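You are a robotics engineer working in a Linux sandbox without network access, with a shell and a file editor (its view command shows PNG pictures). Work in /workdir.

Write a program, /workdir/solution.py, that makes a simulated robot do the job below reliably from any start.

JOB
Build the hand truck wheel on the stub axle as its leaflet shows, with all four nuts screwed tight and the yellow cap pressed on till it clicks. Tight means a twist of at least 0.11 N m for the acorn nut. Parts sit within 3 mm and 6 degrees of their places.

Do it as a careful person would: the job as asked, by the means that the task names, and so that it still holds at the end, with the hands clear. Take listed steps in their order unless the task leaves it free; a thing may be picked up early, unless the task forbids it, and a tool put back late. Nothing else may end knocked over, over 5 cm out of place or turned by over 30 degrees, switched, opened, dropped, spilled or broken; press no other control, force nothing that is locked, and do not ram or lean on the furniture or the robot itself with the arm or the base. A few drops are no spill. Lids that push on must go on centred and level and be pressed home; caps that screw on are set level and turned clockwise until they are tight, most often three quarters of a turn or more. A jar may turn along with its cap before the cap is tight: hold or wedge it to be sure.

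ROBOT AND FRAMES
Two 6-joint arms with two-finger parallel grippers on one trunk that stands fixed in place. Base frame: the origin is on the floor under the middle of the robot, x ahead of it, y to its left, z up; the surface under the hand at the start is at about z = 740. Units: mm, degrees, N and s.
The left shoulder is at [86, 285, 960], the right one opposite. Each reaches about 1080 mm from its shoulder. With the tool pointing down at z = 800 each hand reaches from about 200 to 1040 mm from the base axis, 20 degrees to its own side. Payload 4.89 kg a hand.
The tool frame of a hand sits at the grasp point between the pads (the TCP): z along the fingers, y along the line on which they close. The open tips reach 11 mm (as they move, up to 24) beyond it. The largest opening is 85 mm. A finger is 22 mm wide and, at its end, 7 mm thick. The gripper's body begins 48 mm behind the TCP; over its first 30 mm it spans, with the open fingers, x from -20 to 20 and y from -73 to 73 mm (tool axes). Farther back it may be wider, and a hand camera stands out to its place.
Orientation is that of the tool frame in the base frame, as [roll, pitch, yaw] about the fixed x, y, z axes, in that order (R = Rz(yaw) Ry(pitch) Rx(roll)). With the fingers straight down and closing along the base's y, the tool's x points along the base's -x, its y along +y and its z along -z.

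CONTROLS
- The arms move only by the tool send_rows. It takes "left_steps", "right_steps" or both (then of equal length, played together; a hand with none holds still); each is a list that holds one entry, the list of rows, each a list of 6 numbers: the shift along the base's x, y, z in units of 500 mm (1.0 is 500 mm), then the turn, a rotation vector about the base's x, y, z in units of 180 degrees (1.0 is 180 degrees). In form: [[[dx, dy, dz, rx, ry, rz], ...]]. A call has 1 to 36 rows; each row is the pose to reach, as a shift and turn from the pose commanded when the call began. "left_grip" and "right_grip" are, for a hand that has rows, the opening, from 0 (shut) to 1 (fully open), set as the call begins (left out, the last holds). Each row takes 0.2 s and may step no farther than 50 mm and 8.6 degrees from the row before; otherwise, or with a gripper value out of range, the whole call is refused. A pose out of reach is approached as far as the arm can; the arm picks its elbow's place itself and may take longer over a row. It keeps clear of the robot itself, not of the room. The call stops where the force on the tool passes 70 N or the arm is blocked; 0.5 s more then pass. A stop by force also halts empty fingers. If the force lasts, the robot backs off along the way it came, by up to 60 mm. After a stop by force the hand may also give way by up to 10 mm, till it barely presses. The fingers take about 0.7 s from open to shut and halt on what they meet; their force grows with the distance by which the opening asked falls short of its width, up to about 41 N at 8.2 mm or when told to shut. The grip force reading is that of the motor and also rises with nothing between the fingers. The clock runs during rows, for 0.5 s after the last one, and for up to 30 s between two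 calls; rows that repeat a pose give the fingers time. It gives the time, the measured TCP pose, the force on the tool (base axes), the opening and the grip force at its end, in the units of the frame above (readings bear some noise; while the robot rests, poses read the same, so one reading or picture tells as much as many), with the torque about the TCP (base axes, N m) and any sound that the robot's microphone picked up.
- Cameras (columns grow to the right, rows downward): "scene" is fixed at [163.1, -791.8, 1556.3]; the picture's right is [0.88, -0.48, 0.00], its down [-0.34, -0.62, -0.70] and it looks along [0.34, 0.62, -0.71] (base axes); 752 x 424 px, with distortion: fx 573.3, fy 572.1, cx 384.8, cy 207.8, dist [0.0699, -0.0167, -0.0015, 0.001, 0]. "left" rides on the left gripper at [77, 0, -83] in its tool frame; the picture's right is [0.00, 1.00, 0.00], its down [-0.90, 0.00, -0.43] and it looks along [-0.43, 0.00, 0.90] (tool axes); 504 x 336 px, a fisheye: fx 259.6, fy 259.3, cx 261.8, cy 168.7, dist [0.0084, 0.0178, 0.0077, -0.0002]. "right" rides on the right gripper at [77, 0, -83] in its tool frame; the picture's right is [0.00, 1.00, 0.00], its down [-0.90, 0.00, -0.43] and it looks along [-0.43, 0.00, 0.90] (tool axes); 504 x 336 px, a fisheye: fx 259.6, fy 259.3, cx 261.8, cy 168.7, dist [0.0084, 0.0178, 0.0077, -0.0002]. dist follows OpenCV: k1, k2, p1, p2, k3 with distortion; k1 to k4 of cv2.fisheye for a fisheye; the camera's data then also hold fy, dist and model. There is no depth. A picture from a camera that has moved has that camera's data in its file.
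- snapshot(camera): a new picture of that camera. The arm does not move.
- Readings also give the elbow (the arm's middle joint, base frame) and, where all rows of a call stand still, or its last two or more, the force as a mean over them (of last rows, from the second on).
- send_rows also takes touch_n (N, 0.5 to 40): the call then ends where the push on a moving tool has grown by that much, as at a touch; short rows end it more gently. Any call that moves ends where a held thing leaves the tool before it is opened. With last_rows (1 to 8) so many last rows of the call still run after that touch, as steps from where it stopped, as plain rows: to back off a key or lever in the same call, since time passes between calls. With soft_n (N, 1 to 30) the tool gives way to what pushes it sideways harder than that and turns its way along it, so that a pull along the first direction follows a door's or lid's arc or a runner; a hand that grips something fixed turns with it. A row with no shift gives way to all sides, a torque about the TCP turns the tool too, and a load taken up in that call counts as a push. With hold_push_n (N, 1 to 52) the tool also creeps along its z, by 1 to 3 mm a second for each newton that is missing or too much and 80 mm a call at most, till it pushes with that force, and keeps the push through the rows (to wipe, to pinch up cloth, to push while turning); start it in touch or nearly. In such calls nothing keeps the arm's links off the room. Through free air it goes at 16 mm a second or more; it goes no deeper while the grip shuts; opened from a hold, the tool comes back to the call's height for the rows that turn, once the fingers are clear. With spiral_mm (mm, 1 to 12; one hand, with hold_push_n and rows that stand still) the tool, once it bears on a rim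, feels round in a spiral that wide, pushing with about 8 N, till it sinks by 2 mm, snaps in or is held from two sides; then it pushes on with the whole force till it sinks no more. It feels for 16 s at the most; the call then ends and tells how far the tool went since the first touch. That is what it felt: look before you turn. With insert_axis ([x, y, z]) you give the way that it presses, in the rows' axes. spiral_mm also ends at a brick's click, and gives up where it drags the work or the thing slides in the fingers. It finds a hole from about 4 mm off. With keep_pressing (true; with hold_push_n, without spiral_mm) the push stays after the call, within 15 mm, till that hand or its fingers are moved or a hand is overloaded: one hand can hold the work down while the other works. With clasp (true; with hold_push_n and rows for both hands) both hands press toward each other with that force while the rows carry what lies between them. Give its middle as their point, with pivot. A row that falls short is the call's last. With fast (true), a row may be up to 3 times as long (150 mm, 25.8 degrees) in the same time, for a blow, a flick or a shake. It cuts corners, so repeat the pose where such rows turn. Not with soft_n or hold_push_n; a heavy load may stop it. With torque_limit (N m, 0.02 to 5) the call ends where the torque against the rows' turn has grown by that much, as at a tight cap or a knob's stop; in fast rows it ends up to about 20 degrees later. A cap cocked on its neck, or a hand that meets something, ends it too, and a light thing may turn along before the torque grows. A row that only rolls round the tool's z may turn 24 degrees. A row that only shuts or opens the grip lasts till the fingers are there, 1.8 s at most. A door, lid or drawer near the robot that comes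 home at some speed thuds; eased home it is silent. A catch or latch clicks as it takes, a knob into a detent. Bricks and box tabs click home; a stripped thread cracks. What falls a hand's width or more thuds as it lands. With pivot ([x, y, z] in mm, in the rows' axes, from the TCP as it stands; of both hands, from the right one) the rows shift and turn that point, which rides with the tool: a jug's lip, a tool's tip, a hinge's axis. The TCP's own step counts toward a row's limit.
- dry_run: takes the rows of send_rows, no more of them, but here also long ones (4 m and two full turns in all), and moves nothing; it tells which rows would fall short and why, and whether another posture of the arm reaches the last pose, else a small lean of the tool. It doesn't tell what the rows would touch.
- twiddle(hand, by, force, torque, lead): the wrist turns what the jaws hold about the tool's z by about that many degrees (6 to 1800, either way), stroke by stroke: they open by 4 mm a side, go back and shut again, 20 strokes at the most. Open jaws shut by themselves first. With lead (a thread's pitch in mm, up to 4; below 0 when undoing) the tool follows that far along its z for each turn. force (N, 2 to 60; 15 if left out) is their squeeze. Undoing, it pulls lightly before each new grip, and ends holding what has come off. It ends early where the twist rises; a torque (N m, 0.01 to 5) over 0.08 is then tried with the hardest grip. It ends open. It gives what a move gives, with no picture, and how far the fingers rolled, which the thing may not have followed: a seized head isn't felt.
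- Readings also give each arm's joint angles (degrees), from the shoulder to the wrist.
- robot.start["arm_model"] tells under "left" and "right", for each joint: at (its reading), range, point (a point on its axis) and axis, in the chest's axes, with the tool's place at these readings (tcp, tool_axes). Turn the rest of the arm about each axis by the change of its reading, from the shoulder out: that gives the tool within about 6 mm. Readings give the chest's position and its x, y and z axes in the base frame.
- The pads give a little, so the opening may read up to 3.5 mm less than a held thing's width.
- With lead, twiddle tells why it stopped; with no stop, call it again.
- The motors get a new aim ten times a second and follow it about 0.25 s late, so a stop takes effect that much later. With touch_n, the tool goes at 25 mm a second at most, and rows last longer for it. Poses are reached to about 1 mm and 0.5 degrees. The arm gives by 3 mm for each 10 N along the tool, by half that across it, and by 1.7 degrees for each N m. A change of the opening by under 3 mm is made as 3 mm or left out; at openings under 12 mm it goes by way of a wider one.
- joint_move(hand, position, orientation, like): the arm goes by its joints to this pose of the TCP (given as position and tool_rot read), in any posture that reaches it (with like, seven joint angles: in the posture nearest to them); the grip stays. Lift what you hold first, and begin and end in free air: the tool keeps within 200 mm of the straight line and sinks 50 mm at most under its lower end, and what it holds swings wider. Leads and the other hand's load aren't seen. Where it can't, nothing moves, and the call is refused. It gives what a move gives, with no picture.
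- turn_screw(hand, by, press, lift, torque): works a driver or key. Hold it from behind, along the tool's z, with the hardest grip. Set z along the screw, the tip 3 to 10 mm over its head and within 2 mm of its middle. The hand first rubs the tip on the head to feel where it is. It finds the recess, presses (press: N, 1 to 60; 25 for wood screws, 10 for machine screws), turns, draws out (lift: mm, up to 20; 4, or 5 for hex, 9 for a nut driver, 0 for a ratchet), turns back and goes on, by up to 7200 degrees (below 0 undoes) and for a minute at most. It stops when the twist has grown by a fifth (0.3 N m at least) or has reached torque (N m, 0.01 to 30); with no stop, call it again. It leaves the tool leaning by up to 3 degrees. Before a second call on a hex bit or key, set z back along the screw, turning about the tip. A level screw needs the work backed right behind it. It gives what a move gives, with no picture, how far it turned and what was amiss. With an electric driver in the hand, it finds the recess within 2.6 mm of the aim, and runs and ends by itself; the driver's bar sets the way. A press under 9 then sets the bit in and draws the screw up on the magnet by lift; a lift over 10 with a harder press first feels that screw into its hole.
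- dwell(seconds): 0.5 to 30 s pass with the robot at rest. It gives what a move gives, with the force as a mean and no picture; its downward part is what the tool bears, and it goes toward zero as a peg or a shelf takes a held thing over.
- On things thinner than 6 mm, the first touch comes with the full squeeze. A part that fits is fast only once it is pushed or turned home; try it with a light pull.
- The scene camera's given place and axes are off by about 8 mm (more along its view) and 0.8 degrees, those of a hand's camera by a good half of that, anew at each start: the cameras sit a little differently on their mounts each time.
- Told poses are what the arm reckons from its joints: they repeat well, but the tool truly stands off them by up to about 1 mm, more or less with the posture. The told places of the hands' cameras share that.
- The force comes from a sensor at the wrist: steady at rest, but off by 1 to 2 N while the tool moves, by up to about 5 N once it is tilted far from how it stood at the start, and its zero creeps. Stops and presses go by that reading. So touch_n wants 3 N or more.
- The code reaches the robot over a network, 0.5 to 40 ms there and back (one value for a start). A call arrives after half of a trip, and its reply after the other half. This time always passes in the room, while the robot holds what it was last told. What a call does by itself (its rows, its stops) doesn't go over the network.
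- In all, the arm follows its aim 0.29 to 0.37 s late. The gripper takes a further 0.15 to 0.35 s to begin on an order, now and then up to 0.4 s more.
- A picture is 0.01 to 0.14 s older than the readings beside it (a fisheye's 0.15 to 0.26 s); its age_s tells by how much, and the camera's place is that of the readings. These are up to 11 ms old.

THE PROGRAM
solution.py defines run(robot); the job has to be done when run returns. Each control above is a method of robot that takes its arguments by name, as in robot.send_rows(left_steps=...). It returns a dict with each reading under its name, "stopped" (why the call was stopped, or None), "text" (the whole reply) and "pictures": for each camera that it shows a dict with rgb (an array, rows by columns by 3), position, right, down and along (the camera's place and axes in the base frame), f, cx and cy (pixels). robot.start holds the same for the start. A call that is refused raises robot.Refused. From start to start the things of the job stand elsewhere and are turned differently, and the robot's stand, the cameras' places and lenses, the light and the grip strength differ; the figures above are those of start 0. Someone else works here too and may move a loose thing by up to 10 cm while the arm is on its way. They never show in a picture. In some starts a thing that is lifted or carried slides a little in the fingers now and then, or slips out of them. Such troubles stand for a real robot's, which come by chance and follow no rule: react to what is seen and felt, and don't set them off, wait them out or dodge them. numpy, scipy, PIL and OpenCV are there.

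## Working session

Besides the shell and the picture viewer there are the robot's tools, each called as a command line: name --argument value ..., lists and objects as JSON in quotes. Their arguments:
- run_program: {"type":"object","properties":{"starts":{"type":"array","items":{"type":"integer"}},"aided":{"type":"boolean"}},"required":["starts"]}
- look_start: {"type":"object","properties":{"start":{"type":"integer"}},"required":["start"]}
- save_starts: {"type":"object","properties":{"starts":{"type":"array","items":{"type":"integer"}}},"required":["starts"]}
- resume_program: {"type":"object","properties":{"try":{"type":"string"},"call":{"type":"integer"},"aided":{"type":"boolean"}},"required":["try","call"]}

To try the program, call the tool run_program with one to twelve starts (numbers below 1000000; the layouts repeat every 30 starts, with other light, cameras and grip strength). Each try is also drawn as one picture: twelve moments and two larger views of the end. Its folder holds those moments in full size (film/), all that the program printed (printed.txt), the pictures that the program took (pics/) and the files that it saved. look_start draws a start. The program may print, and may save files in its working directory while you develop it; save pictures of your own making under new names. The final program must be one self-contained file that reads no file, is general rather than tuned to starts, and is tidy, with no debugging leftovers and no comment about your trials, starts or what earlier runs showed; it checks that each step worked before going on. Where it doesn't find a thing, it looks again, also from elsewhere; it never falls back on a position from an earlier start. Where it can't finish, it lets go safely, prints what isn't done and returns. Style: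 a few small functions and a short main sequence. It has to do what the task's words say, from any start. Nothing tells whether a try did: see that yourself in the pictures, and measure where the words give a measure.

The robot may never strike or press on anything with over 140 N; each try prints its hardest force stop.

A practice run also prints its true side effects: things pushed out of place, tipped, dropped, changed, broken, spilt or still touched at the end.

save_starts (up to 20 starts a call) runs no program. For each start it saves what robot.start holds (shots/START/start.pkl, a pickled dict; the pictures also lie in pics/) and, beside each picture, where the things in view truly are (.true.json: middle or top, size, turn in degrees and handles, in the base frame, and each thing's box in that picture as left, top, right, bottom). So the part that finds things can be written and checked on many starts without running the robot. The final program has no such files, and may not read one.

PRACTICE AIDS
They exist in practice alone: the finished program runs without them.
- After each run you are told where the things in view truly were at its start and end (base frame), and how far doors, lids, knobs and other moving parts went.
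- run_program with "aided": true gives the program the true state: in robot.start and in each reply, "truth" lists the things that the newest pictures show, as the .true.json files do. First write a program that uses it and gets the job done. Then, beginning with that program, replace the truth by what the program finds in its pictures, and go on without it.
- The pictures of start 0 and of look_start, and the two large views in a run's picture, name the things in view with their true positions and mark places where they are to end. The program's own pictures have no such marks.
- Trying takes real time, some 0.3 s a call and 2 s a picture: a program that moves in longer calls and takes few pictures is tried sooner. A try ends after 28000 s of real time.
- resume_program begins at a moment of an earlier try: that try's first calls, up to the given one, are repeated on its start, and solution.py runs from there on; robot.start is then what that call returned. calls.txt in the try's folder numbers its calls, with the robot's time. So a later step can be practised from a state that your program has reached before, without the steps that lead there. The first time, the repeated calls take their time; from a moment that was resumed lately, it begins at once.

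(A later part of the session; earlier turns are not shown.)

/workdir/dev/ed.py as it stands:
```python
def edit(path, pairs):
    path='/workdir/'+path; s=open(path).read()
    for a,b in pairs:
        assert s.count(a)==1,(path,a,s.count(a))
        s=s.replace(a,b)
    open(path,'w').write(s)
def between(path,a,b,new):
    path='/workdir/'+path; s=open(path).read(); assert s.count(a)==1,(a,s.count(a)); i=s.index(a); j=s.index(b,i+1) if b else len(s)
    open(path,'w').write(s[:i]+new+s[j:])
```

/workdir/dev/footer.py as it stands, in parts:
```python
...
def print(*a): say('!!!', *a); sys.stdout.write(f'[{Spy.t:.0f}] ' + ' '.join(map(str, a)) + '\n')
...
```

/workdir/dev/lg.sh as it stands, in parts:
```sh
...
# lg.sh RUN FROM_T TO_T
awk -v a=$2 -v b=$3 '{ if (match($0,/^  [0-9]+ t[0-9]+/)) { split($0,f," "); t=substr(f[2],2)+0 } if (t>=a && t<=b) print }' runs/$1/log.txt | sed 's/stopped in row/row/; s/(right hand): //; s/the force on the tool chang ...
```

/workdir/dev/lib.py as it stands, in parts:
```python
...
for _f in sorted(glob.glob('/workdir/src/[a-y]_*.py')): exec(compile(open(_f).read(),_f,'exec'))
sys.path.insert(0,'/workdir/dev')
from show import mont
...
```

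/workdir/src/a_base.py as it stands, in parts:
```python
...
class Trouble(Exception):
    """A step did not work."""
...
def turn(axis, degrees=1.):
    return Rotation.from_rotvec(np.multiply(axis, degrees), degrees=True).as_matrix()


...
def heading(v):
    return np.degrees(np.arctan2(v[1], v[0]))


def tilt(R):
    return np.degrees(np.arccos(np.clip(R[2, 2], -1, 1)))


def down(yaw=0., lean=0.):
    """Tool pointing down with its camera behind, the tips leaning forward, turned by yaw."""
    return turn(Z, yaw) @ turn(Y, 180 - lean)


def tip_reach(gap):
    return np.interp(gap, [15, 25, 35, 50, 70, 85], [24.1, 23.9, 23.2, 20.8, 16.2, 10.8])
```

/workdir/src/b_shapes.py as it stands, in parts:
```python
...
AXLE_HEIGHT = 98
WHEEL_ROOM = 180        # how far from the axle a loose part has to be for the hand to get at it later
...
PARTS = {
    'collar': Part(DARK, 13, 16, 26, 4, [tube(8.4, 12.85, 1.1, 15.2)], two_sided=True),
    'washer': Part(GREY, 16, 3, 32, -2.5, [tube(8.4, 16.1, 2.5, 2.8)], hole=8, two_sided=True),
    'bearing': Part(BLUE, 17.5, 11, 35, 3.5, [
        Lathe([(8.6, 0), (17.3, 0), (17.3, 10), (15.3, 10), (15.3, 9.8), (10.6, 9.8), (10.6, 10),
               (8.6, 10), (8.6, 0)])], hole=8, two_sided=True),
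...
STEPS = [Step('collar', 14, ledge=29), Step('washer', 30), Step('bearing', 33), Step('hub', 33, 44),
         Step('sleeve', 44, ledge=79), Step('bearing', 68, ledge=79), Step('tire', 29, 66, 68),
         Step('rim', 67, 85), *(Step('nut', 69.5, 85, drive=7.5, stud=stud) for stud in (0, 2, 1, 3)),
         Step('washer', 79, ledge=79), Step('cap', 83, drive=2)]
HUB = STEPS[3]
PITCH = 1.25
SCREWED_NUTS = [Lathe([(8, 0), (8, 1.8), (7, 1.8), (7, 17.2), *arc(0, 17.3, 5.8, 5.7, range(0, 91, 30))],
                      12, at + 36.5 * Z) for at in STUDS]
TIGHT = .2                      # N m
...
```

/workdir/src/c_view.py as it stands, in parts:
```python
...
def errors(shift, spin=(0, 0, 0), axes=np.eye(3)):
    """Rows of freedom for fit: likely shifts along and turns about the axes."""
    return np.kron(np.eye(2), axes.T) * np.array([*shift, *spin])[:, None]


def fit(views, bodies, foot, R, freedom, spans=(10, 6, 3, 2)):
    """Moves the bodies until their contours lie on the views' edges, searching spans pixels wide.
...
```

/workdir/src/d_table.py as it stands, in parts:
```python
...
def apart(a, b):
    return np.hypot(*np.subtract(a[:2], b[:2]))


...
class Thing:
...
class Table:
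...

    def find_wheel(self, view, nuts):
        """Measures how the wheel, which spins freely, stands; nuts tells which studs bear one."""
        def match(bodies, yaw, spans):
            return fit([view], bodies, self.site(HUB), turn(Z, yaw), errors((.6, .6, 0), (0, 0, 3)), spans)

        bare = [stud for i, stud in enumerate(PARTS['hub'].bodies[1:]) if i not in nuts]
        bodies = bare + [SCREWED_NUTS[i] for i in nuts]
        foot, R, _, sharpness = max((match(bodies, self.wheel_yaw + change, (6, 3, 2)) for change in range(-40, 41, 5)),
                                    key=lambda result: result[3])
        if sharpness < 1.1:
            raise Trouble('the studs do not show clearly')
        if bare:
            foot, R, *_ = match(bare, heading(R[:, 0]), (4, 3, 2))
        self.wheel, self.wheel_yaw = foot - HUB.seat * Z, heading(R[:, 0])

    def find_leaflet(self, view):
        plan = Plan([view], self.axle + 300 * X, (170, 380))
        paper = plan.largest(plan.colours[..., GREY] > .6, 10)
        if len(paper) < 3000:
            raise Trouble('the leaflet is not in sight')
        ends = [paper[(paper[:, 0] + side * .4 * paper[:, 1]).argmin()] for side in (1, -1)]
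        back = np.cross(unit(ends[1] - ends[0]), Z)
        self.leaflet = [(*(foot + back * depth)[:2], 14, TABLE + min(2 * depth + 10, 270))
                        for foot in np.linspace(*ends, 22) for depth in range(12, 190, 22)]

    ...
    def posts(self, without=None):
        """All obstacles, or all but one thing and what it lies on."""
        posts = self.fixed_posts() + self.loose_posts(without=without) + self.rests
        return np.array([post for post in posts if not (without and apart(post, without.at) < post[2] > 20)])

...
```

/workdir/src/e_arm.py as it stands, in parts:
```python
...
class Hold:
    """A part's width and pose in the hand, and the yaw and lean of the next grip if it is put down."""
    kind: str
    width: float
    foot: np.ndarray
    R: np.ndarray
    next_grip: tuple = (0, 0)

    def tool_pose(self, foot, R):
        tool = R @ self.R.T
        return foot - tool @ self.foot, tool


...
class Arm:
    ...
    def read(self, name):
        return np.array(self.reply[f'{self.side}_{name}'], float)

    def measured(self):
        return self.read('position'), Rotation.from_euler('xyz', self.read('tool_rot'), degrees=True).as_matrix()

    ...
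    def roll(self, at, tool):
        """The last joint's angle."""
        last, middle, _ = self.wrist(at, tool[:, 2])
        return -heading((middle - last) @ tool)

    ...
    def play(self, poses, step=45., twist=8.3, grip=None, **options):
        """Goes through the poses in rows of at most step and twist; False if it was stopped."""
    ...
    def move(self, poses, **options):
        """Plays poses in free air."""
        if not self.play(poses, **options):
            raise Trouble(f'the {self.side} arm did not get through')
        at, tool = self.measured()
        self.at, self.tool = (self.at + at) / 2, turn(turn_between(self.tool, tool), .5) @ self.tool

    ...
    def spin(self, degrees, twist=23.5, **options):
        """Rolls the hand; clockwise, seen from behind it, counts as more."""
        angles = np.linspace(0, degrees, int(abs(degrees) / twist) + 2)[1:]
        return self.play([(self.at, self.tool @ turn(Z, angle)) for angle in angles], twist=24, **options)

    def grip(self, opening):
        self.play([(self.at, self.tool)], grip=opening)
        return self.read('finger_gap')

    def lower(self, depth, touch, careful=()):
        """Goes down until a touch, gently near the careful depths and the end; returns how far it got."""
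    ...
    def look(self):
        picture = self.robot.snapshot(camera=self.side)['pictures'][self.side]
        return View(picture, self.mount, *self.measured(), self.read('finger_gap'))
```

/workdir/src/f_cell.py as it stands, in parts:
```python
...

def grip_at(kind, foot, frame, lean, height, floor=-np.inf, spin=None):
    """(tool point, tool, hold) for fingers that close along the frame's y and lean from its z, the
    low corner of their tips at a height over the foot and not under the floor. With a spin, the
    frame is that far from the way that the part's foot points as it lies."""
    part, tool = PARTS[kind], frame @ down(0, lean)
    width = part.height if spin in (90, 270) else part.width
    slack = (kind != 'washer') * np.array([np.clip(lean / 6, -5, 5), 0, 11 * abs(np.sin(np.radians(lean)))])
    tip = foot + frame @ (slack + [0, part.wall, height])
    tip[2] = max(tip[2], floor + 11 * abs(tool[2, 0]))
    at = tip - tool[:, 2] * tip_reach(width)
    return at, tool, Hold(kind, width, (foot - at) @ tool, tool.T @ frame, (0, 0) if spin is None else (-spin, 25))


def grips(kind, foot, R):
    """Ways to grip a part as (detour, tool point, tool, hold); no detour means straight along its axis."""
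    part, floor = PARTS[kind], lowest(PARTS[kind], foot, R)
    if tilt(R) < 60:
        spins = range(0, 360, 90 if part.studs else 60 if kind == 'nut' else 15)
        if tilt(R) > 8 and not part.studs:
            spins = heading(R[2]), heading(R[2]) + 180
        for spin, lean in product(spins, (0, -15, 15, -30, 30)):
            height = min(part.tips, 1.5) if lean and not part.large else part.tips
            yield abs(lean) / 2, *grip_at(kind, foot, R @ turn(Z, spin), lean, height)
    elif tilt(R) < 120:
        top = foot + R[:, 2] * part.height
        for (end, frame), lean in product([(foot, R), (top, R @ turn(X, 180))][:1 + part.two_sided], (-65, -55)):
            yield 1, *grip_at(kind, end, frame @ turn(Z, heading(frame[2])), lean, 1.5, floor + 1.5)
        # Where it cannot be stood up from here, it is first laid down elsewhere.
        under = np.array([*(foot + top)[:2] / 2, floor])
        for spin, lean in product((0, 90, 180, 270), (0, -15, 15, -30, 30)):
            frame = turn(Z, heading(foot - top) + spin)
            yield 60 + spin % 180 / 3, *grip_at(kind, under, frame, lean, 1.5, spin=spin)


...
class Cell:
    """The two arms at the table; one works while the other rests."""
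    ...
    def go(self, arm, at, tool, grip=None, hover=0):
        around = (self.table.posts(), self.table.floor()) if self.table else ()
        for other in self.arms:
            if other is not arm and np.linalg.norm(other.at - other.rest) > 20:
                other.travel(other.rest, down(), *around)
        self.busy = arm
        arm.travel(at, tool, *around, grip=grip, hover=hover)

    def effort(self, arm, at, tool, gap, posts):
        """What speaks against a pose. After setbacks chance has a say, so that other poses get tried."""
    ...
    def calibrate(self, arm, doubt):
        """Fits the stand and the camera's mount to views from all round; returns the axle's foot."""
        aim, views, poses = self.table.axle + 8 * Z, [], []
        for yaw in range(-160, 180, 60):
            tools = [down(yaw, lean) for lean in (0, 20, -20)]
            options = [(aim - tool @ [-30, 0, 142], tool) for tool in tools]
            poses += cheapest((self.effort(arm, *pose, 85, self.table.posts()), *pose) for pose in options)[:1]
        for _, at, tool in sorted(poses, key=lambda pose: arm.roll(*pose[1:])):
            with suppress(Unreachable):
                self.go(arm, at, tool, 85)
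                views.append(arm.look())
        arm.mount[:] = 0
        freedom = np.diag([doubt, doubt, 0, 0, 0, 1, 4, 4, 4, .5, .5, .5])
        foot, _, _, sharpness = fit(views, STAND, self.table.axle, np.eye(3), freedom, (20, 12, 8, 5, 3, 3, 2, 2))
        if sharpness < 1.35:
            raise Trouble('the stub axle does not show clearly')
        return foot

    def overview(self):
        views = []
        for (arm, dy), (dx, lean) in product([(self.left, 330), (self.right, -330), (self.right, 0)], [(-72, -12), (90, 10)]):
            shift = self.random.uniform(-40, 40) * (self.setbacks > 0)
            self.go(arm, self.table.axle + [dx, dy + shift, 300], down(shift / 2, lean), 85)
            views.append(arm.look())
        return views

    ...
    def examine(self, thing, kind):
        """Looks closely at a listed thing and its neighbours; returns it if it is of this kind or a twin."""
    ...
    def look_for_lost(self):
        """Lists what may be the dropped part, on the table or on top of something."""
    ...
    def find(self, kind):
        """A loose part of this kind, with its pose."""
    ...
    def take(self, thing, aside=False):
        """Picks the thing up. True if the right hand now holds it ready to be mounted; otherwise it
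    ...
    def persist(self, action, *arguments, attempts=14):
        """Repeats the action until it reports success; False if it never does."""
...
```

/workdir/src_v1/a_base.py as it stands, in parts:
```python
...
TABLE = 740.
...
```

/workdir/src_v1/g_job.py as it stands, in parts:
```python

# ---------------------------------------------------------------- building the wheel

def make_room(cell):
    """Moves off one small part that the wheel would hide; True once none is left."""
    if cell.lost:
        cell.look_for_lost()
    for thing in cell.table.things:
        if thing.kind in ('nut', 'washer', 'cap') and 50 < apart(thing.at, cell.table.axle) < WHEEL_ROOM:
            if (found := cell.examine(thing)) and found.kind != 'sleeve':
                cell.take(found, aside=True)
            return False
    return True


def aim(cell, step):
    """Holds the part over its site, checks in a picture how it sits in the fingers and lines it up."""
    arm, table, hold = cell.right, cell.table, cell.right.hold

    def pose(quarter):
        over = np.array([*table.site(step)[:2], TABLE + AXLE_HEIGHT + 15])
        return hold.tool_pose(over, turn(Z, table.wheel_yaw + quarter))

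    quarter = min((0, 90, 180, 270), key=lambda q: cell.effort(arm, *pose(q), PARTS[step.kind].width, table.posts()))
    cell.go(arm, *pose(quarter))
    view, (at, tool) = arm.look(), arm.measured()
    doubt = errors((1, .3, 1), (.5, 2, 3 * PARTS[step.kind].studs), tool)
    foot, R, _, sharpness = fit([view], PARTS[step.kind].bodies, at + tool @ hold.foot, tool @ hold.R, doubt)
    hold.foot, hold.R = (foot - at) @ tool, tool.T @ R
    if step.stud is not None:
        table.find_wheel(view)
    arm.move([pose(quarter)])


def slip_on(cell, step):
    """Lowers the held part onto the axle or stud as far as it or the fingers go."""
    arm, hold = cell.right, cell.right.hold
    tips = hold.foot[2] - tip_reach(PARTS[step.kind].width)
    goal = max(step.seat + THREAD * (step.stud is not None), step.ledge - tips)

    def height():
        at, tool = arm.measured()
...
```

```bash
cd /workdir; sed -n 193,300p runs/016_start32/log.txt | sed 's/stopped in row/row/; s/(right hand): //; s/the force on the tool changed by as much as/TOUCH/; s/the torque grew by the amount asked.*/TORQUE/; s/np.float64//g; s/array//g' | grep -v SPIRAL | cut -c1-170
```

```text
==== mount (Step(kind='nut', seat=69.5, entry=85, ledge=0.0, stud=0),) call 171 t293 nut[504.  96.]0.96 nut[734. 180.]0.94 nut[870.  82.]0.88 nut[870. 224.]0.85 nut[1074.
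EXAMINE nut [869.99  82.41 751.  ] 0.88
  172 t296 r go.travel 11 {'fast': True, 'grip': 85} p[846.8  82.5 815.4] F[-0.4  1.4 -0.5] Tz-0.07 gap85.2   
  174 t298 r look_at.spin 4  p[847.   82.1 815.9] F[ 0.3  1.  -0.4] Tz-0.07 gap85.2   
 MEASURE #175 merit 9.8 sharp 0.89 washer c[871.81  94.1  747.27] tilt 31.1 yaw 62.4 dir -118 | err [156.81 294.1  -23.73] true tilt 0 yaw -113.0
 MEASURE #175 merit 14.2 sharp 1.35 nut c[868.37  82.3  748.07] tilt 88.7 yaw 95.0 dir -20 | err [ 2.37 -1.7   1.07] true tilt 90 yaw -110.0
 FIT recognise #175 moved [-0.17 -0.    0.  ] turned [-0.    0.   -0.91] len 440 sharp 1.39 nut c[868.26  82.47 747.5 ] tilt 90.0 yaw 68.8 dir -21 | err [ 2.26 -1.53  0.5
TAKE nut [868.26  82.47 747.5 ] aside=False
  176 t302 r go.travel 10 {'fast': True, 'grip': 32} p[859.3  86.5 793.5] F[ 0.3  0.7 -0.2] Tz-0.06 gap32.0   
  177 t304 r take.lower 7 {'touch_n': 6} p[859.3  86.5 768.2] F[0.9 0.6 0. ] Tz-0.08 gap32.0   
  178 t306 r take.grip 1 {'grip': 0} p[859.3  86.6 768.2] F[0.8 0.6 0.2] Tz-0.07 gap13.2   
  179 t308 r go.travel 28  p[846.3  76.2 809.4] F[ 0.9  1.  -0.6] Tz-0.12 gap0.0 row 7 the held thing left the tool; the commanded   
!!! the nut slipped out of the fingers
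  180 t309 r recover.grip 1 {'grip': 23} p[846.2  76.1 809.3] F[ 1.   1.  -0.4] Tz-0.12 gap22.8   
  181 t310 r go.travel 1  p[846.1  76.  827.2] F[ 0.9 -0.2 -0.7] Tz-0.05 gap22.8   
  182 t312 r go.travel 8 {'fast': True, 'grip': 85} p[816.4  69.4 921.3] F[ 0.1  1.2 -0.4] Tz-0.08 gap85.2   
  184 t314 r look_at.spin 4  p[816.7  69.4 921. ] F[-0.1  0.5 -0.3] Tz-0.04 gap85.2   
EXAMINE nut [857.88  79.2  751.  ] 0.96
  186 t317 r go.travel 7 {'fast': True, 'grip': 85} p[857.8  55.9 815.1] F[-0.3  0.7 -0.3] Tz0.0 gap85.2   
  188 t318 r look_at.spin 4  p[858.   56.  815.2] F[-0.1  0.9  0.1] Tz0.01 gap85.2   
 MEASURE #189 merit 9.8 sharp 0.80 washer c[853.55  88.37 750.45] tilt 0.0 yaw 0.1 dir -180 | err [138.55 288.37 -20.55] true tilt 0 yaw -113.0
 MEASURE #189 merit 17.0 sharp 1.45 nut c[855.22  78.88 747.74] tilt 88.5 yaw 136.7 dir -3 | err [ 2.22 -2.12  0.74] true tilt 90 yaw -96.0
 FIT recognise #189 moved [0.04 0.01 0.  ] turned [ 0.    0.   -0.43] len 425 sharp 1.42 nut c[855.27  78.98 747.5 ] tilt 90.0 yaw 86.1 dir -4 | err [ 2.27 -2.02  0.5 ] t
TAKE nut [855.27  78.98 747.5 ] aside=False
  190 t324 r go.travel 14 {'fast': True, 'grip': 32} p[845.3  80.1 792.9] F[ 1.1  0.8 -0.5] Tz-0.06 gap32.0   
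  191 t326 r take.lower 7 {'touch_n': 6} p[845.5  79.8 767.7] F[1.3 0.5 0.2] Tz-0.04 gap32.0   
  192 t327 r take.grip 1 {'grip': 0} p[845.5  79.8 767.8] F[1.  0.5 0. ] Tz-0.05 gap13.2   
  193 t334 r go.travel 28  p[721.   40.4 775.3] F[ 0.5  0.5 -1.3] Tz-0.13 gap13.2   
  194 t336 r let_go.lower 5 {'touch_n': 4} p[721.2  40.5 761. ] F[ 0.5 -0.7  1.6] Tz-0.15 gap13.2   
  195 t337 r let_go.grip 1 {'grip': 27} p[721.2  40.3 760.2] F[ 0.3 -0.1  1.4] Tz-0.12 gap27.2   
EXAMINE nut [731.06  23.13 749.46] 1.00
  196 t338 r go.travel 1  p[720.6  40.4 801.9] F[ 1.  -0.2 -1. ] Tz-0.14 gap27.2   
  197 t341 r go.travel 9 {'fast': True, 'grip': 85} p[731.5  23.6 818.5] F[-0.6  0.5 -0.5] Tz0.0 gap85.2   
  199 t342 r look_at.spin 4  p[731.6  23.6 818.5] F[ 0.1  0.8 -0.3] Tz0.01 gap85.2   
 MEASURE #200 merit 17.1 sharp 1.56 nut c[732.04  23.1  751.3 ] tilt 0.0 yaw -0.4 dir -180 | err [ 2.04 -1.9  -0.7 ] true tilt 0 yaw 30.0
 FIT recognise #200 moved [ 0.05 -0.06  0.  ] turned [ 0.  0. -0.] len 401 sharp 1.55 nut c[732.09  23.05 751.5 ] tilt 0.0 yaw -0.4 dir -180 | err [ 2.09 -1.95 -0.5 ] tru
TAKE nut [732.09  23.05 751.5 ] aside=False
  201 t346 r go.travel 8 {'fast': True, 'grip': 32} p[732.   22.7 795.1] F[ 0.4  0.5 -0.1] Tz0.02 gap32.0   
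  202 t348 r take.lower 7 {'touch_n': 6} p[732.2  22.7 770.2] F[ 0.5  0.6 -0.2] Tz0.03 gap32.0   
  203 t349 r take.grip 1 {'grip': 0} p[732.2  22.7 770.2] F[ 0.2  0.7 -0.3] Tz0.02 gap13.2   
  204 t352 r go.travel 13  p[ 743.2 -175.4  883. ] F[-0.1  0.5 -1. ] Tz0.01 gap13.2   
 FIT aim #205 moved [0.16 0.39 0.84] turned [-2.43  0.1   0.01] len 139 sharp 1.67 nut c[ 743.35 -174.56  865.12] tilt 2.5 yaw 89.8 dir -94 | err [ 0.35 -1.56  0.12] true
 FIT find_wheel #205 moved [0.07 0.08 0.  ] turned [ 0.    0.   -0.15] len 281 sharp 1.86 (([ 716.06, -201.51,  773.  ]), (-0.6), ([716.0, -200.0, 799.0], 0.0))
  206 t353 r mount.aim 1  p[ 743.  -176.4  882.7] F[-0.3  0.4  0.2] Tz0.0 gap13.2   
  207 t357 r slip_on.lower 13 {'touch_n': 7} p[ 742.9 -176.2  847.1] F[-0.6  0.6  4.2] Tz-0.01 gap12.8   
  208 t358 r persist.mount 1  p[ 742.9 -176.2  847.1] F[-0.4  0.3  4.2] Tz-0.01 gap12.8   
  209 t359 r screw_down.grip 1 {'grip': 21} p[ 742.8 -176.3  847.1] F[0.7 0.1 0.5] Tz0.01 gap21.2   
  210 t360 r screw_down.screw_down 1  p[ 742.5 -174.5  845.1] F[0.6 0.3 0.3] Tz0.02 gap21.2   
  211 t361 r screw_down.spin 3  p[ 742.4 -174.4  844.9] F[0.4 0.6 0. ] Tz0.02 gap21.2   
  212 t363 r screw_down.grip 1 {'grip': 0} p[ 743.  -175.1  844.9] F[ 0.  -1.2  0.8] Tz0.03 gap13.2   
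  213 t366 r screw_down.spin 13 {'torque_limit': 0.08} p[ 743.  -175.2  844.3] F[ 0.  -0.7 -0.2] Tz0.04 gap12.8   
  214 t368 r screw_down.grip 1 {'grip': 21} p[ 743.2 -174.9  844.9] F[ 0.   0.7 -0.1] Tz0.0 gap21.2   
  215 t368 r screw_down.screw_down 1  p[ 743.1 -174.9  844.7] F[-0.2  0.6  0.3] Tz0.0 gap21.2   
  216 t372 r screw_down.spin 13  p[ 743.1 -174.9  844.7] F[-0.1  0.8 -0.4] Tz0.0 gap21.2   
  217 t373 r screw_down.grip 1 {'grip': 0} p[ 743.  -175.   844.7] F[-0.3  0.1 -0.2] Tz0.0 gap13.2   
  218 t379 r screw_down.spin 13 {'torque_limit': 0.08} p[ 742.9 -174.8  844.4] F[-0.1 -0.4  0.2] Tz0.03 gap13.2   
  219 t381 r screw_down.grip 1 {'grip': 21} p[ 743.  -174.5  844.9] F[ 0.1  0.7 -0.2] Tz0.0 gap21.2   
  220 t382 r screw_down.screw_down 1  p[ 742.9 -174.5  844.9] F[0. 1. 0.] Tz0.0 gap21.2   
  221 t385 r screw_down.spin 13  p[ 743.  -174.6  844.9] F[ 0.3  0.5 -0.7] Tz0.0 gap21.2   
  222 t386 r screw_down.grip 1 {'grip': 0} p[ 742.9 -174.8  845. ] F[ 0.1 -0.4 -0.3] Tz0.0 gap13.2   
  223 t391 r screw_down.spin 13 {'torque_limit': 0.08} p[ 743.2 -174.6  844.4] F[ 0.7 -0.7  1.1] Tz0.01 gap13.2   
  224 t392 r screw_down.grip 1 {'grip': 21} p[ 743.3 -174.6  845.7] F[0.2 0.7 0.2] Tz-0.01 gap21.2   
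  225 t393 r screw_down.screw_down 1  p[ 743.3 -174.6  845.6] F[0.3 0.7 0. ] Tz-0.01 gap21.2   
  226 t396 r screw_down.spin 13  p[ 743.3 -174.6  845.3] F[ 0.1  0.7 -0.2] Tz0.02 gap21.2   
  227 t398 r screw_down.grip 1 {'grip': 0} p[ 743.1 -174.9  845.3] F[-0.6 -0.6 -0.1] Tz0.02 gap13.2   
  228 t402 r screw_down.spin 13 {'torque_limit': 0.08} p[ 742.7 -174.7  844.7] F[ 0.6 -0.4  0.3] Tz0.03 gap13.2   
  229 t403 r screw_down.grip 1 {'grip': 21} p[ 742.8 -174.7  844.7] F[0.6 0.6 0.3] Tz0.01 gap21.2   
  230 t404 r screw_down.screw_down 1  p[ 742.7 -174.7  844.7] F[0.2 0.1 0.3] Tz0.01 gap21.2   
  231 t407 r screw_down.spin 13  p[ 742.8 -174.7  844.8] F[0.6 0.9 0.3] Tz0.0 gap21.2   
  232 t408 r screw_down.grip 1 {'grip': 0} p[ 742.7 -174.9  844.9] F[0.2 0.2 0.7] Tz0.0 gap13.2   
  233 t413 r screw_down.spin 13 {'torque_limit': 0.08} p[ 742.6 -174.2  844.3] F[1.7 0.  0.4] Tz0.02 gap13.2   
  234 t414 r screw_down.grip 1 {'grip': 21} p[ 742.6 -174.2  845.2] F[ 0.6  0.4 -0.2] Tz0.0 gap21.2   
  235 t415 r screw_down.screw_down 1  p[ 742.6 -174.2  845.2] F[0.1 0.5 0. ] Tz0.0 gap21.2   
  236 t419 r screw_down.spin 13  p[ 742.7 -174.7  845.1] F[-0.8  0.  -0.5] Tz0.01 gap21.2   
  237 t420 r screw_down.grip 1 {'grip': 0} p[ 742.6 -174.9  845.1] F[-1.1 -1.1 -0.3] Tz0.0 gap13.2   
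  238 t424 r screw_down.spin 13 {'torque_limit': 0.08} p[ 742.9 -174.5  844.5] F[ 1.4 -0.2  0.4] Tz0.01 gap13.2   
  239 t425 r screw_down.grip 1 {'grip': 21} p[ 743.1 -174.5  845.8] F[ 0.4  0.7 -0.2] Tz-0.01 gap21.2   
  240 t426 r screw_down.screw_down 1  p[ 743.1 -174.5  845.8] F[0.6 0.6 0. ] Tz-0.01 gap21.2   
  241 t429 r screw_down.spin 13  p[ 743.1 -174.5  845.3] F[0.  0.2 0.3] Tz0.01 gap21.2   
  242 t430 r screw_down.grip 1 {'grip': 0} p[ 742.9 -174.7  844.9] F[-0.2 -0.6  0. ] Tz0.02 gap13.2   
  243 t432 r screw_down.spin 3 {'torque_limit': 0.08} p[ 742.7 -174.9  844.8] F[-0.5 -0.5 -0.1] Tz0.03 gap12.8   
  244 t441 r screw_down.spin 36 {'torque_limit': 0.06} p[ 743.1 -174.9  844.5] F[ 0.1 -0.8  0.3] Tz0.01 gap13.2   
  245 t442 r screw_down.spin 5 {'torque_limit': 0.06} p[ 743.1 -175.4  844.6] F[ 0.  -0.8  0.2] Tz-0.01 gap13.2   
  246 t445 r screw_down.grip 1 {'grip': 21} p[ 743.2 -175.4  845.7] F[0.4 0.8 0.3] Tz0.0 gap21.2   
  247 t446 r screw_down.screw_down 1  p[ 743.3 -175.3  844.6] F[ 0.4  0.5 -0.3] Tz0.02 gap21.2   
  248 t449 r screw_down.spin 13  p[ 743.  -174.7  844.5] F[ 0.3  1.1 -0.5] Tz-0.01 gap21.2   
  249 t451 r screw_down.grip 1 {'grip': 0} p[ 742.9 -174.8  844.6] F[-0.5  0.3 -0.4] Tz0.01 gap13.2   
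  250 t454 r screw_down.spin 36 {'torque_limit': 0.06} p[ 743.3 -174.9  844.6] F[-0.5  0.8  0.3] Tz-0.05 gap12.8 row 12 TORQUE
  251 t455 r screw_down.spin 1  p[ 743.5 -175.2  844.6] F[ 1.3 -0.5  0.4] Tz0.08 gap12.8   
  252 t456 r screw_down.spin 1  p[ 743.5 -175.4  844.7] F[ 1.1 -0.7  0.6] Tz0.06 gap12.8   
  253 t456 r screw_down.spin 1  p[ 743.8 -175.7  844.7] F[ 1.3 -1.2 -0.4] Tz0.06 gap13.2   
  254 t457 r screw_down.spin 1  p[ 743.4 -175.6  844.8] F[ 2.  -1.3  0.8] Tz0.1 gap13.2   
  255 t458 r screw_down.spin 1  p[ 743.8 -175.9  844.7] F[ 2.5 -2.9  0.1] Tz0.14 gap13.2   
  256 t459 r screw_down.spin 1  p[ 743.8 -175.8  844.7] F[ 2.2 -2.9  1. ] Tz0.15 gap13.2   
  257 t460 r screw_down.spin 1  p[ 744.  -176.2  844.9] F[ 3.6 -2.4  0. ] Tz0.16 gap13.2   
  258 t461 r screw_down.spin 1  p[ 744.4 -176.3  844.7] F[ 2.9 -3.6 -0.1] Tz0.18 gap13.2   
  259 t462 r screw_down.spin 1  p[ 744.5 -176.3  844.7] F[ 3.6 -3.4 -0.1] Tz0.2 gap13.6   
SCREWED 2184.682610915191
  260 t464 r mount.grip 1 {'grip': 22} p[ 744.7 -176.4  844.8] F[0.7 0.  0.2] Tz0.02 gap22.4   
  261 t465 r go.travel 1  p[ 743.3 -175.2  864.1] F[0.2 0.2 0.5] Tz0.0 gap22.4   
  262 t467 r go.travel 6 {'fast': True, 'grip': 85} p[ 742.6 -174.4  882.5] F[0.2 0.3 0.1] Tz0.0 gap84.8   
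 FIT is_seated #263 moved [ 2.05 -0.96 -2.82] turned [ 0.29  1.19 -0.01] len 208 sharp 1.53 nut c[ 745.21 -175.66  818.18] tilt 1.2 yaw -0.0 dir 166 | err [ 0.21  0.34 -2
 FIT find_wheel #263 moved [-1.22  0.41  0.  ] turned [ 0.    0.   -8.12] len 197 sharp 1.70 (([ 714.77, -201.18,  773.  ]), (-8.1), ([715.0, -200.0, 799.0], 83.0))
==== mount (Step(kind='nut', seat=69.5, entry=85, ledge=0.0, stud=2),) call 263 t467 nut[504.  96.]0.96 nut[734. 180.]0.94 nut[1074.  320.]0.55 collar[1076.  302.]0.47 nu
EXAMINE nut [882.88 -59.8  813.5 ] 0.65
  264 t470 r go.travel 8 {'fast': True, 'grip': 85} p[866.6 -43.3 878.3] F[ 0.3  0.6 -0.1] Tz-0.04 gap84.8   
  266 t471 r look_at.spin 4  p[866.6 -43.3 878.3] F[ 1.1  0.5 -0.5] Tz-0.06 gap84.8   
EXAMINE nut [733.99 180.41 751.  ] 0.94
```

```bash
cd /workdir; cat dev/x_flip.py 2>/dev/null | head -40; cat > /tmp/e1.py <<'EOF'
import sys; sys.path.insert(0,'/workdir/dev')
from ed import *
edit('src/e_arm.py',[('''    """A part's width and pose in the hand, and the yaw and lean of the next grip if it is put down."""
    kind: str
    width: float
    foot: np.ndarray
    R: np.ndarray
    next_grip: tuple = (0, 0)
''','''    """A part's width and pose in the hand."""
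    kind: str
    width: float
    foot: np.ndarray
    R: np.ndarray
    next_grip: tuple = (0, 0)   # yaw and lean of the grip that follows if it is put down
    excess: float = 2.5         # by how much the fingers may halt early
''')])
edit('src/f_cell.py',[
('floor=-np.inf, spin=None','floor=TABLE - .5, spin=None'),
('''    return at, tool, Hold(kind, width, (foot - at) @ tool, tool.T @ frame, (0, 0) if spin is None else (-spin, 25))
''','''    hold = Hold(kind, width, (foot - at) @ tool, tool.T @ frame)
    if spin is not None:
        hold.next_grip, hold.excess = (-spin, 25), 5.5
    return at, tool, hold
'''),
("heading(frame[2])), lean, 1.5, floor + 1.5)","heading(frame[2])), lean, 2.5, floor + 1.5)"),
('''            self.go(arm, self.table.axle + [dx, dy + shift, 300], down(shift / 2, lean), 85)
            views.append(arm.look())
''','''            with suppress(Unreachable):
                self.go(arm, self.table.axle + [dx, dy + shift, 300], down(shift / 2, lean), 85)
                views.append(arm.look())
'''),
])
between('src/d_table.py','    def find_wheel(','    def find_leaflet','''    def find_wheel(self, view, hidden=None):
        """Measures by all but a hidden stud how the wheel, which spins freely, stands; False if it can't."""
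        def match(bodies, yaw, spans):
            return fit([view], bodies, self.site(HUB), turn(Z, yaw), errors((.6, .6, 0), (0, 0, 3)), spans)

        nuts = [step.stud for step in self.mounted if step.stud is not None]
        bare = [stud for i, stud in enumerate(PARTS['hub'].bodies[1:]) if i not in (*nuts, hidden)]
        bodies = bare + [SCREWED_NUTS[i] for i in nuts]
        foot, R, _, sharpness = max((match(bodies, self.wheel_yaw + change, (6, 3, 2)) for change in range(-40, 41, 5)),
                                    key=lambda result: result[3])
        if sharpness < 1.1:
            return False
        if bare:
            foot, R, *_ = match(bare, heading(R[:, 0]), (4, 3, 2))
        self.wheel, self.wheel_yaw = foot - HUB.seat * Z, heading(R[:, 0])
        return True

''')
open('/workdir/src/g_job.py','w').write('''

# ---------------------------------------------------------------- building the wheel

def make_room(cell):
    """Moves off one small part that the wheel would hide; True once none is left."""
    if cell.lost:
        cell.look_for_lost()
    for thing in cell.table.things:
        if thing.kind in ('nut', 'washer', 'cap') and 50 < apart(thing.at, cell.table.axle) < WHEEL_ROOM:
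            if (found := cell.examine(thing, thing.kind)) and found.kind != 'sleeve':
                cell.take(found, aside=True)
            return False
    return True


def square_pose(cell, hold, foot):
    """The handiest of the four tool poses that hold a part there, square to the studs; and its yaw."""
    arm, table = cell.right, cell.table
    return min((0, 90, 180, 270), key=lambda quarter: cell.effort(
        arm, *hold.tool_pose(foot, turn(Z, table.wheel_yaw + quarter)), hold.width, table.posts()))


def aim(cell, step):
    """Holds the part over its site, checks in a picture how it sits in the fingers and lines it up."""
    arm, table, hold = cell.right, cell.table, cell.right.hold

    def pose(quarter):
        over = np.array([*table.site(step)[:2], TABLE + AXLE_HEIGHT + 15])
        return hold.tool_pose(over, turn(Z, table.wheel_yaw + quarter))

    quarter = min((0, 90, 180, 270), key=lambda q: cell.effort(arm, *pose(q), hold.width, table.posts()))
    cell.go(arm, *pose(quarter))
    view, (at, tool) = arm.look(), arm.measured()
    doubt = errors((1, .3, 1), (.5, 2, 3 * PARTS[step.kind].studs), tool)
    foot, R, *_ = fit([view], PARTS[step.kind].bodies, at + tool @ hold.foot, tool @ hold.R, doubt)
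    hold.foot, hold.R = (foot - at) @ tool, tool.T @ R
    if step.stud is not None and not table.find_wheel(view):
        raise Trouble('the studs do not show clearly')
    arm.move([pose(quarter)])


def slip_on(arm, step):
    """Lowers the held part onto the axle or stud as far as it or the fingers go."""
    hold, arm.heard = arm.hold, ''
    goal = max(step.seat + step.drive, step.ledge - hold.foot[2] + tip_reach(hold.width))

    def height():
        at, tool = arm.measured()
        return (at + tool @ hold.foot)[2] - TABLE

    arm.lower(height() - goal + (4 if step.drive else 1.5), 7, [height() - step.entry])
    if height() > goal + 3:
        arm.play([(arm.at, arm.tool)], hold_push_n=10, spiral_mm=4)
    if abs(height() - goal) > 3:
        raise Trouble(f'the {step.kind} does not go on')


def grip_in_place(cell, step):
    """Grips a part that has fallen onto its site."""
    arm, part = cell.right, PARTS[step.kind]
    foot = cell.table.site(step) + step.drive * Z
    options = [grip_at(step.kind, foot, turn(Z, cell.table.wheel_yaw + quarter), 0, part.tips)[:2]
               for quarter in (0, 90, 180, 270)]
    cell.go(arm, *min(options, key=lambda pose: abs(arm.roll(*pose))), part.width + 12, hover=25)
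    arm.lower(25, 6)
    arm.grip(0)


def press_home(arm):
    arm.lower(9, 19)
    if 'snap' not in arm.heard and 'click' not in arm.heard:
        raise Trouble('the cap did not click')


def tighten(arm, idle):
    """Nudges the nut on until the twist over idle is enough, then eases off; False if it isn't seated."""
    def twist():
        return arm.read('wrist_torque')[2] - idle

    for nudge in range(14):
        if twist() > TIGHT:
            for _ in range(4):
                if twist() > .08:
                    arm.spin(-2.5)
            return True
        if nudge > 3 and twist() < .04 or arm.roll(arm.at, arm.tool) > arm.ROLL + 3:
            break
        arm.spin(2.5)
    return False


def screw_down(arm, table, step):
    """Turns the nut in the fingers clockwise, stroke by stroke, until it is tight."""
    at = table.site(step) + (11.5 + tip_reach(13)) * Z
    turned, free_run = 0., step.drive / PITCH * 360 - 300
    while turned < 2 * free_run:
        arm.grip(21)
        arm.move([(at, arm.tool)])
        arm.spin(-60 * ((arm.roll(arm.at, arm.tool) + arm.ROLL) // 60))
        idle, start = arm.read('wrist_torque')[2], arm.roll(arm.at, arm.tool)
        if abs(arm.grip(0) - PARTS['nut'].width) > 3:
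            raise Trouble('the nut is not between the fingers')
        stroke = 60 * ((arm.ROLL - start) // 60)
        quick = np.clip(free_run - turned, 0, stroke)
        free = ((not quick or arm.spin(quick, torque_limit=.08))
                and (quick == stroke or arm.spin(stroke - quick, 6, torque_limit=.06)))
        if not free and tighten(arm, idle):
            return turned + arm.roll(arm.at, arm.tool) - start
        turned += arm.roll(arm.at, arm.tool) - start
    raise Trouble('the nut does not get tight')


def straighten(arm, table):
    """Turns the wheel, by the nut in the fingers, so that it stands as in the leaflet."""
    back, table.wheel_yaw = turn(Z, -table.wheel_yaw), 0.
    arm.play([(table.wheel + back @ (arm.at - table.wheel), back @ arm.tool)] * 2, twist=2)


def is_on(cell, step):
    """Looks whether the part is on its site."""
    arm, table, part = cell.right, cell.table, PARTS[step.kind]
    height = max(TABLE + step.seat + part.height + 45 + .7 * part.radius, TABLE + AXLE_HEIGHT + 30)
    yaw = table.wheel_yaw + 90 * round(heading(-arm.tool[:, 0]) / 90)
    cell.go(arm, np.array([*table.site(step)[:2], height]), down(yaw), 85)
    view = arm.look()
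    if HUB in table.mounted:
        table.find_wheel(view, step.stud)
    site, doubt = table.site(step), errors((.7, .7, 2 + step.drive / 3), (1.5, 1.5, 4 * part.studs))
    foot, R, _, sharpness = fit([view], part.bodies, site, turn(Z, table.wheel_yaw), doubt)
    return sharpness > .95 and apart(foot, site) < 4 and -6 < foot[2] - site[2] < 6 + step.drive and tilt(R) < 7


def mount(cell, step):
    """One attempt at a step; True if the part is on."""
    arm, table = cell.right, cell.table
    if cell.lost and apart(cell.lost.at, table.site(step)) < 25 and is_on(cell, step):
        if step.drive:
            grip_in_place(cell, step)
    elif cell.take(cell.find(step.kind)):
        aim(cell, step)
        slip_on(arm, step)
    else:
        return False
    arm.hold, cell.lost = None, Thing(step.kind, table.site(step))
    try:
        if step.kind == 'cap':
            press_home(arm)
        elif step.kind == 'nut':
            screw_down(arm, table, step)
            straighten(arm, table)
    finally:
        arm.grip(PARTS[step.kind].width + 9)
    if not is_on(cell, step):
        raise Trouble(f'the {step.kind} is not in its place')
    table.mounted.append(step)
    cell.lost = None
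    return True


def withdraw(cell):
    for arm in cell.arms:
        cell.persist(lambda: cell.go(arm, arm.rest, down()) or True, attempts=2)


def run(robot):
    cell, steps = Cell(robot), list(STEPS)
    if cell.persist(cell.survey, attempts=3):
        while steps:
            if steps[0].kind in ('hub', 'tire'):
                cell.persist(make_room, cell)
            if not cell.persist(mount, cell, steps[0]):
                break
            steps.pop(0)
    withdraw(cell)
    print('Not done: ' + ', '.join(step.kind for step in steps) if steps else 'The wheel is built.')
''')
between('src/g_job.py','def square_pose','def aim(','')
EOF
python3 /tmp/e1.py; cat dev/lib.py; grep -h "FIT is_seated" runs/016_start*/log.txt | awk '{for(i=1;i<=NF;i++) if($i=="sharp") print $(i+2), $(i+1)}' | sort | awk '{a[$1]=a[$1]" "$2} END{for(k in a) print k, a[k]}'
```

```text
def _run(robot):
    cell = Cell(robot); arm = cell.right
    cell.left.travel(cell.left.rest, down())
    def tryit(f):
        try: f()
        except Trouble as e: say('TROUBLE', e, arm.reply['text'])
    for dz in (120,):
        for yaw in (0, 135, 180):
            tryit(lambda: arm.travel(np.array([600., 150, 1000]), down(90), grip=13))
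            tryit(lambda: arm.travel(np.array([588.1, 183.9, 761.9 + dz]), down(150, -65), grip=13))
            tryit(lambda: arm.move([(arm.at + 38.5 * Z, arm.tool)], grip=27))
            say('roll', arm.roll(arm.at, arm.tool), arm.roll(np.array([605., 174, 821 + dz]), down(yaw)))
            if abs(arm.roll(np.array([605., 174, 821 + dz]), down(yaw))) < 168:
                tryit(lambda: arm.travel(np.array([605., 174, 821 + dz]), down(yaw), grip=85))
    say(robot.robot.dry_run(right_steps=[[[0, 0, -.1, 0, 0, 0], [-.6, .4, -.1, 0, 0, .5]]]))
import glob,pickle,sys,time,re,os
for _f in sorted(glob.glob('/workdir/src/[a-y]_*.py')): exec(compile(open(_f).read(),_f,'exec'))
sys.path.insert(0,'/workdir/dev')
from show import mont
np.set_printoptions(suppress=True,precision=2,linewidth=200)
def ld(f): return pickle.load(open(f,'rb'))
def overlay(v,bodies,foot,R,size=300,half=None):
    eye,_=v.camera(); P,_=contour(bodies,(eye-foot)@R); q=v.pixels(P@R.T+foot)
    c=(q.min(0)+q.max(0))/2; h=half or np.abs(q-c).max()*1.3; k=size/2/h
    A=np.array([[k,0,size/2-k*c[0]],[0,k,size/2-k*c[1]]])
    im=cv2.warpAffine(v.picture['rgb'],A,(size,size),flags=cv2.INTER_CUBIC)
    for w in q: cv2.circle(im,tuple(int(round(a)) for a in A@[*w,1]),1 if size>250 else 0,(0,255,0),-1)
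    return im[::-1,::-1]
CAL=ld('/workdir/out/cal.pkl')
KIND={'collar':'collar','washer':'washer','bearing':'bearing','hub':'hub','sleeve':'sleeve','tire':'tire','plate':'rim','nut':'nut','cap':'cap'}
def truth_pose(t):
    k=KIND[t['name'].split()[-1]]; c=np.array(t['centre'],float)
    if t['tilt']<10: R=turn(Z,t['yaw'])
    elif k=='nut': R=turn(Z,t['yaw']+90)@turn(Y,-90)
    else: R=turn(Y,-t['tilt'])
    return c-R[:,2]*t['size'][2]/2,R
def pairs(kinds=None):
    for f in sorted(glob.glob('/workdir/runs/013_start*/*_a.pkl')):
        run='runs/'+f.split('/')[-2]; tag=f.split('/')[-1][:-6]; k=KIND[re.sub(r'\d','',tag)]
        if kinds and k not in kinds: continue
        m=CAL[run,'left' if k=='nut' else 'right'].copy()
        (pa,ra),(pb,rb)=ld(f),ld(f[:-5]+'b.pkl')
        c=np.array(pb['position'])+150*np.array(pb['along'])
        ts=[t for t in rb['truth'] if KIND.get(t['name'].split()[-1])==k]
        t=min(ts,key=lambda t:np.linalg.norm(t['centre']-c))
        yield run,tag,k,[V(pa,m),V(pb,m)],t

CAMAX=Rotation.from_matrix(np.array([[0,1,0],[-.9,0,-.43],[-.43,0,.9]]).T).as_matrix()
def toolpose(p):
    A=np.column_stack([p[a] for a in ('right','down','along')]); R=Rotation.from_matrix(A@CAMAX.T).as_matrix()
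    return np.array(p['position'])-R@[77,0,-83],R
def V(p,m,gap=85): return View(p,m,*toolpose(p),gap)
SHAPES={k:p.bodies for k,p in PARTS.items()}; SHAPES['stand']=STAND
from PIL import Image
def looks(run):
    Ls=ld(f'/workdir/runs/{run}/looks.pkl'); fs=sorted((f for f in glob.glob(f'/workdir/runs/{run}/pics/*.png') if not os.path.basename(f).startswith('000')),key=lambda f:int(os.path.basename(f).split('_')[0]))
    if len(fs)!=len(Ls): print('pics',len(fs),'looks',len(Ls))
    for L,f in zip(Ls,fs): L['file']=f
    return Ls
def view_of(run, L, mount=None):
    p=dict(L['picture']); p['rgb']=np.array(Image.open(L['file']).convert('RGB'))
    v=View(p,(L['mount'] if mount is None else mount).copy(),*L['pose'],L['gap']); v.n=L['n']; return v
def mounts(run): 
    s=ld(f'/workdir/runs/{run}/states.pkl'); s=s[min(s)]; return dict(right=s['arms'][0][0],left=s['arms'][1][0]),s
cap  2.04 2.36 2.41 2.47 2.58
washer  1.47 1.50 1.81 1.84 1.87 1.88 1.91 1.95 2.00 2.03 2.06 2.06 2.10 2.15 2.25 2.48
tire  1.70 2.04 2.08 2.12 2.16 2.21 2.29 2.30 2.35 2.45
nut  0.97 1.16 1.30 1.31 1.33 1.34 1.35 1.37 1.38 1.39 1.39 1.40 1.48 1.48 1.49 1.50 1.52 1.53 1.53 1.56 1.56 1.57 1.58 1.59 1.60 1.65 1.65 1.66 1.66 1.68 1.70 1.76 1.79
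rim  1.60 1.80 1.94 1.94 1.95 2.02 2.08 2.08 2.16 2.24
hub  1.54 1.66 1.69 1.76 1.77 1.78 1.78 1.82 1.84 1.85 1.89
bearing  1.38 1.50 1.51 1.51 1.53 1.55 1.56 1.58 1.58 1.59 1.60 1.63 1.67 1.70 1.72 1.72 1.73 1.75 2.03 2.20 2.34
sleeve  1.09 1.18 1.33 1.38 1.39 1.40 1.43 1.48 1.53 1.98 2.03
collar  1.19 1.23 1.26 1.27 1.27 1.29 1.31 1.34 1.39 1.44 1.55
```

```bash
cd /workdir; grep -h -B3 "left the tool" runs/01[46]_start*/log.txt | grep -v "^!!!" | sed 's/stopped in row/row/; s/(right hand): //' | cut -c1-150 | awk 'NR<100'
```

```text
  176 t302 r go.travel 10 {'fast': True, 'grip': 32} p[859.3  86.5 793.5] F[ 0.3  0.7 -0.2] Tz-0.06 gap32.0   
  177 t304 r take.lower 7 {'touch_n': 6} p[859.3  86.5 768.2] F[0.9 0.6 0. ] Tz-0.08 gap32.0   
  178 t306 r take.grip 1 {'grip': 0} p[859.3  86.6 768.2] F[0.8 0.6 0.2] Tz-0.07 gap13.2   
  179 t308 r go.travel 28  p[846.3  76.2 809.4] F[ 0.9  1.  -0.6] Tz-0.12 gap0.0 row 7 the held thing left the tool; the commanded   
--
  444 t820 l go.travel 6 {'fast': True, 'grip': 32} p[872.5 234.8 793. ] F[ 1.6 -2.2  1. ] Tz-0.1 gap32.0   
  445 t822 l take.lower 7 {'touch_n': 6} p[872.4 234.7 768.3] F[ 1.3 -1.7  1.5] Tz-0.09 gap32.0   
  446 t823 l take.grip 1 {'grip': 0} p[872.4 234.7 768.4] F[ 1.1 -2.   1.6] Tz-0.07 gap13.2   
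  447 t829 l go.travel 29  p[741.2  90.7 803.5] F[ 0.7 -2.1  1.7] Tz-0.22 gap0.0 row 28 (left hand): the held thing left the tool; the commanded   
--
  70 t117 r go.travel 5 {'fast': True, 'grip': 51} p[ 730.1 -328.9  801.5] F[0.3 0.  0.3] Tz0.02 gap51.2   
  71 t119 r take.lower 7 {'touch_n': 6} p[ 730.5 -328.8  776. ] F[-0.2  0.5 -0.2] Tz0.0 gap51.2   
  72 t120 r take.grip 1 {'grip': 0} p[ 730.6 -328.8  775.9] F[-0.6  0.5  0. ] Tz0.0 gap29.6   
  73 t123 r go.travel 15  p[ 638.3 -228.9  842.5] F[-0.3  0.1 -0.2] Tz-0.01 gap0.0 row 9 the held thing left the tool; the commanded   
--
  376 t665 l go.travel 12 {'fast': True, 'grip': 32} p[569.8 352.9 793.1] F[0.8 0.4 0.6] Tz-0.05 gap32.0   
  377 t667 l take.lower 7 {'touch_n': 6} p[569.7 353.  768.1] F[0.6 0.9 0.6] Tz-0.03 gap32.0   
  378 t668 l take.grip 1 {'grip': 0} p[569.7 353.  768.1] F[0.4 1.  0.5] Tz-0.02 gap13.2   
  379 t675 l go.travel 29  p[480.5 319.8 775.5] F[1.1 1.5 2.4] Tz-0.14 gap0.0 row 29 (left hand): the held thing left the tool; the commanded   
--
  558 t1018 r go.travel 25  p[357.4 288.8 809. ] F[-0.1 -0.7 -0.1] Tz0.08 gap14.8   ['right hand out of reach, approached as far as the arm can: row 3
  559 t1022 r go.travel 21  p[409.  289.7 809.9] F[-0.5 -0.5  0.1] Tz-0.13 gap0.0 row 16 the held thing left the tool; the commanded  
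```

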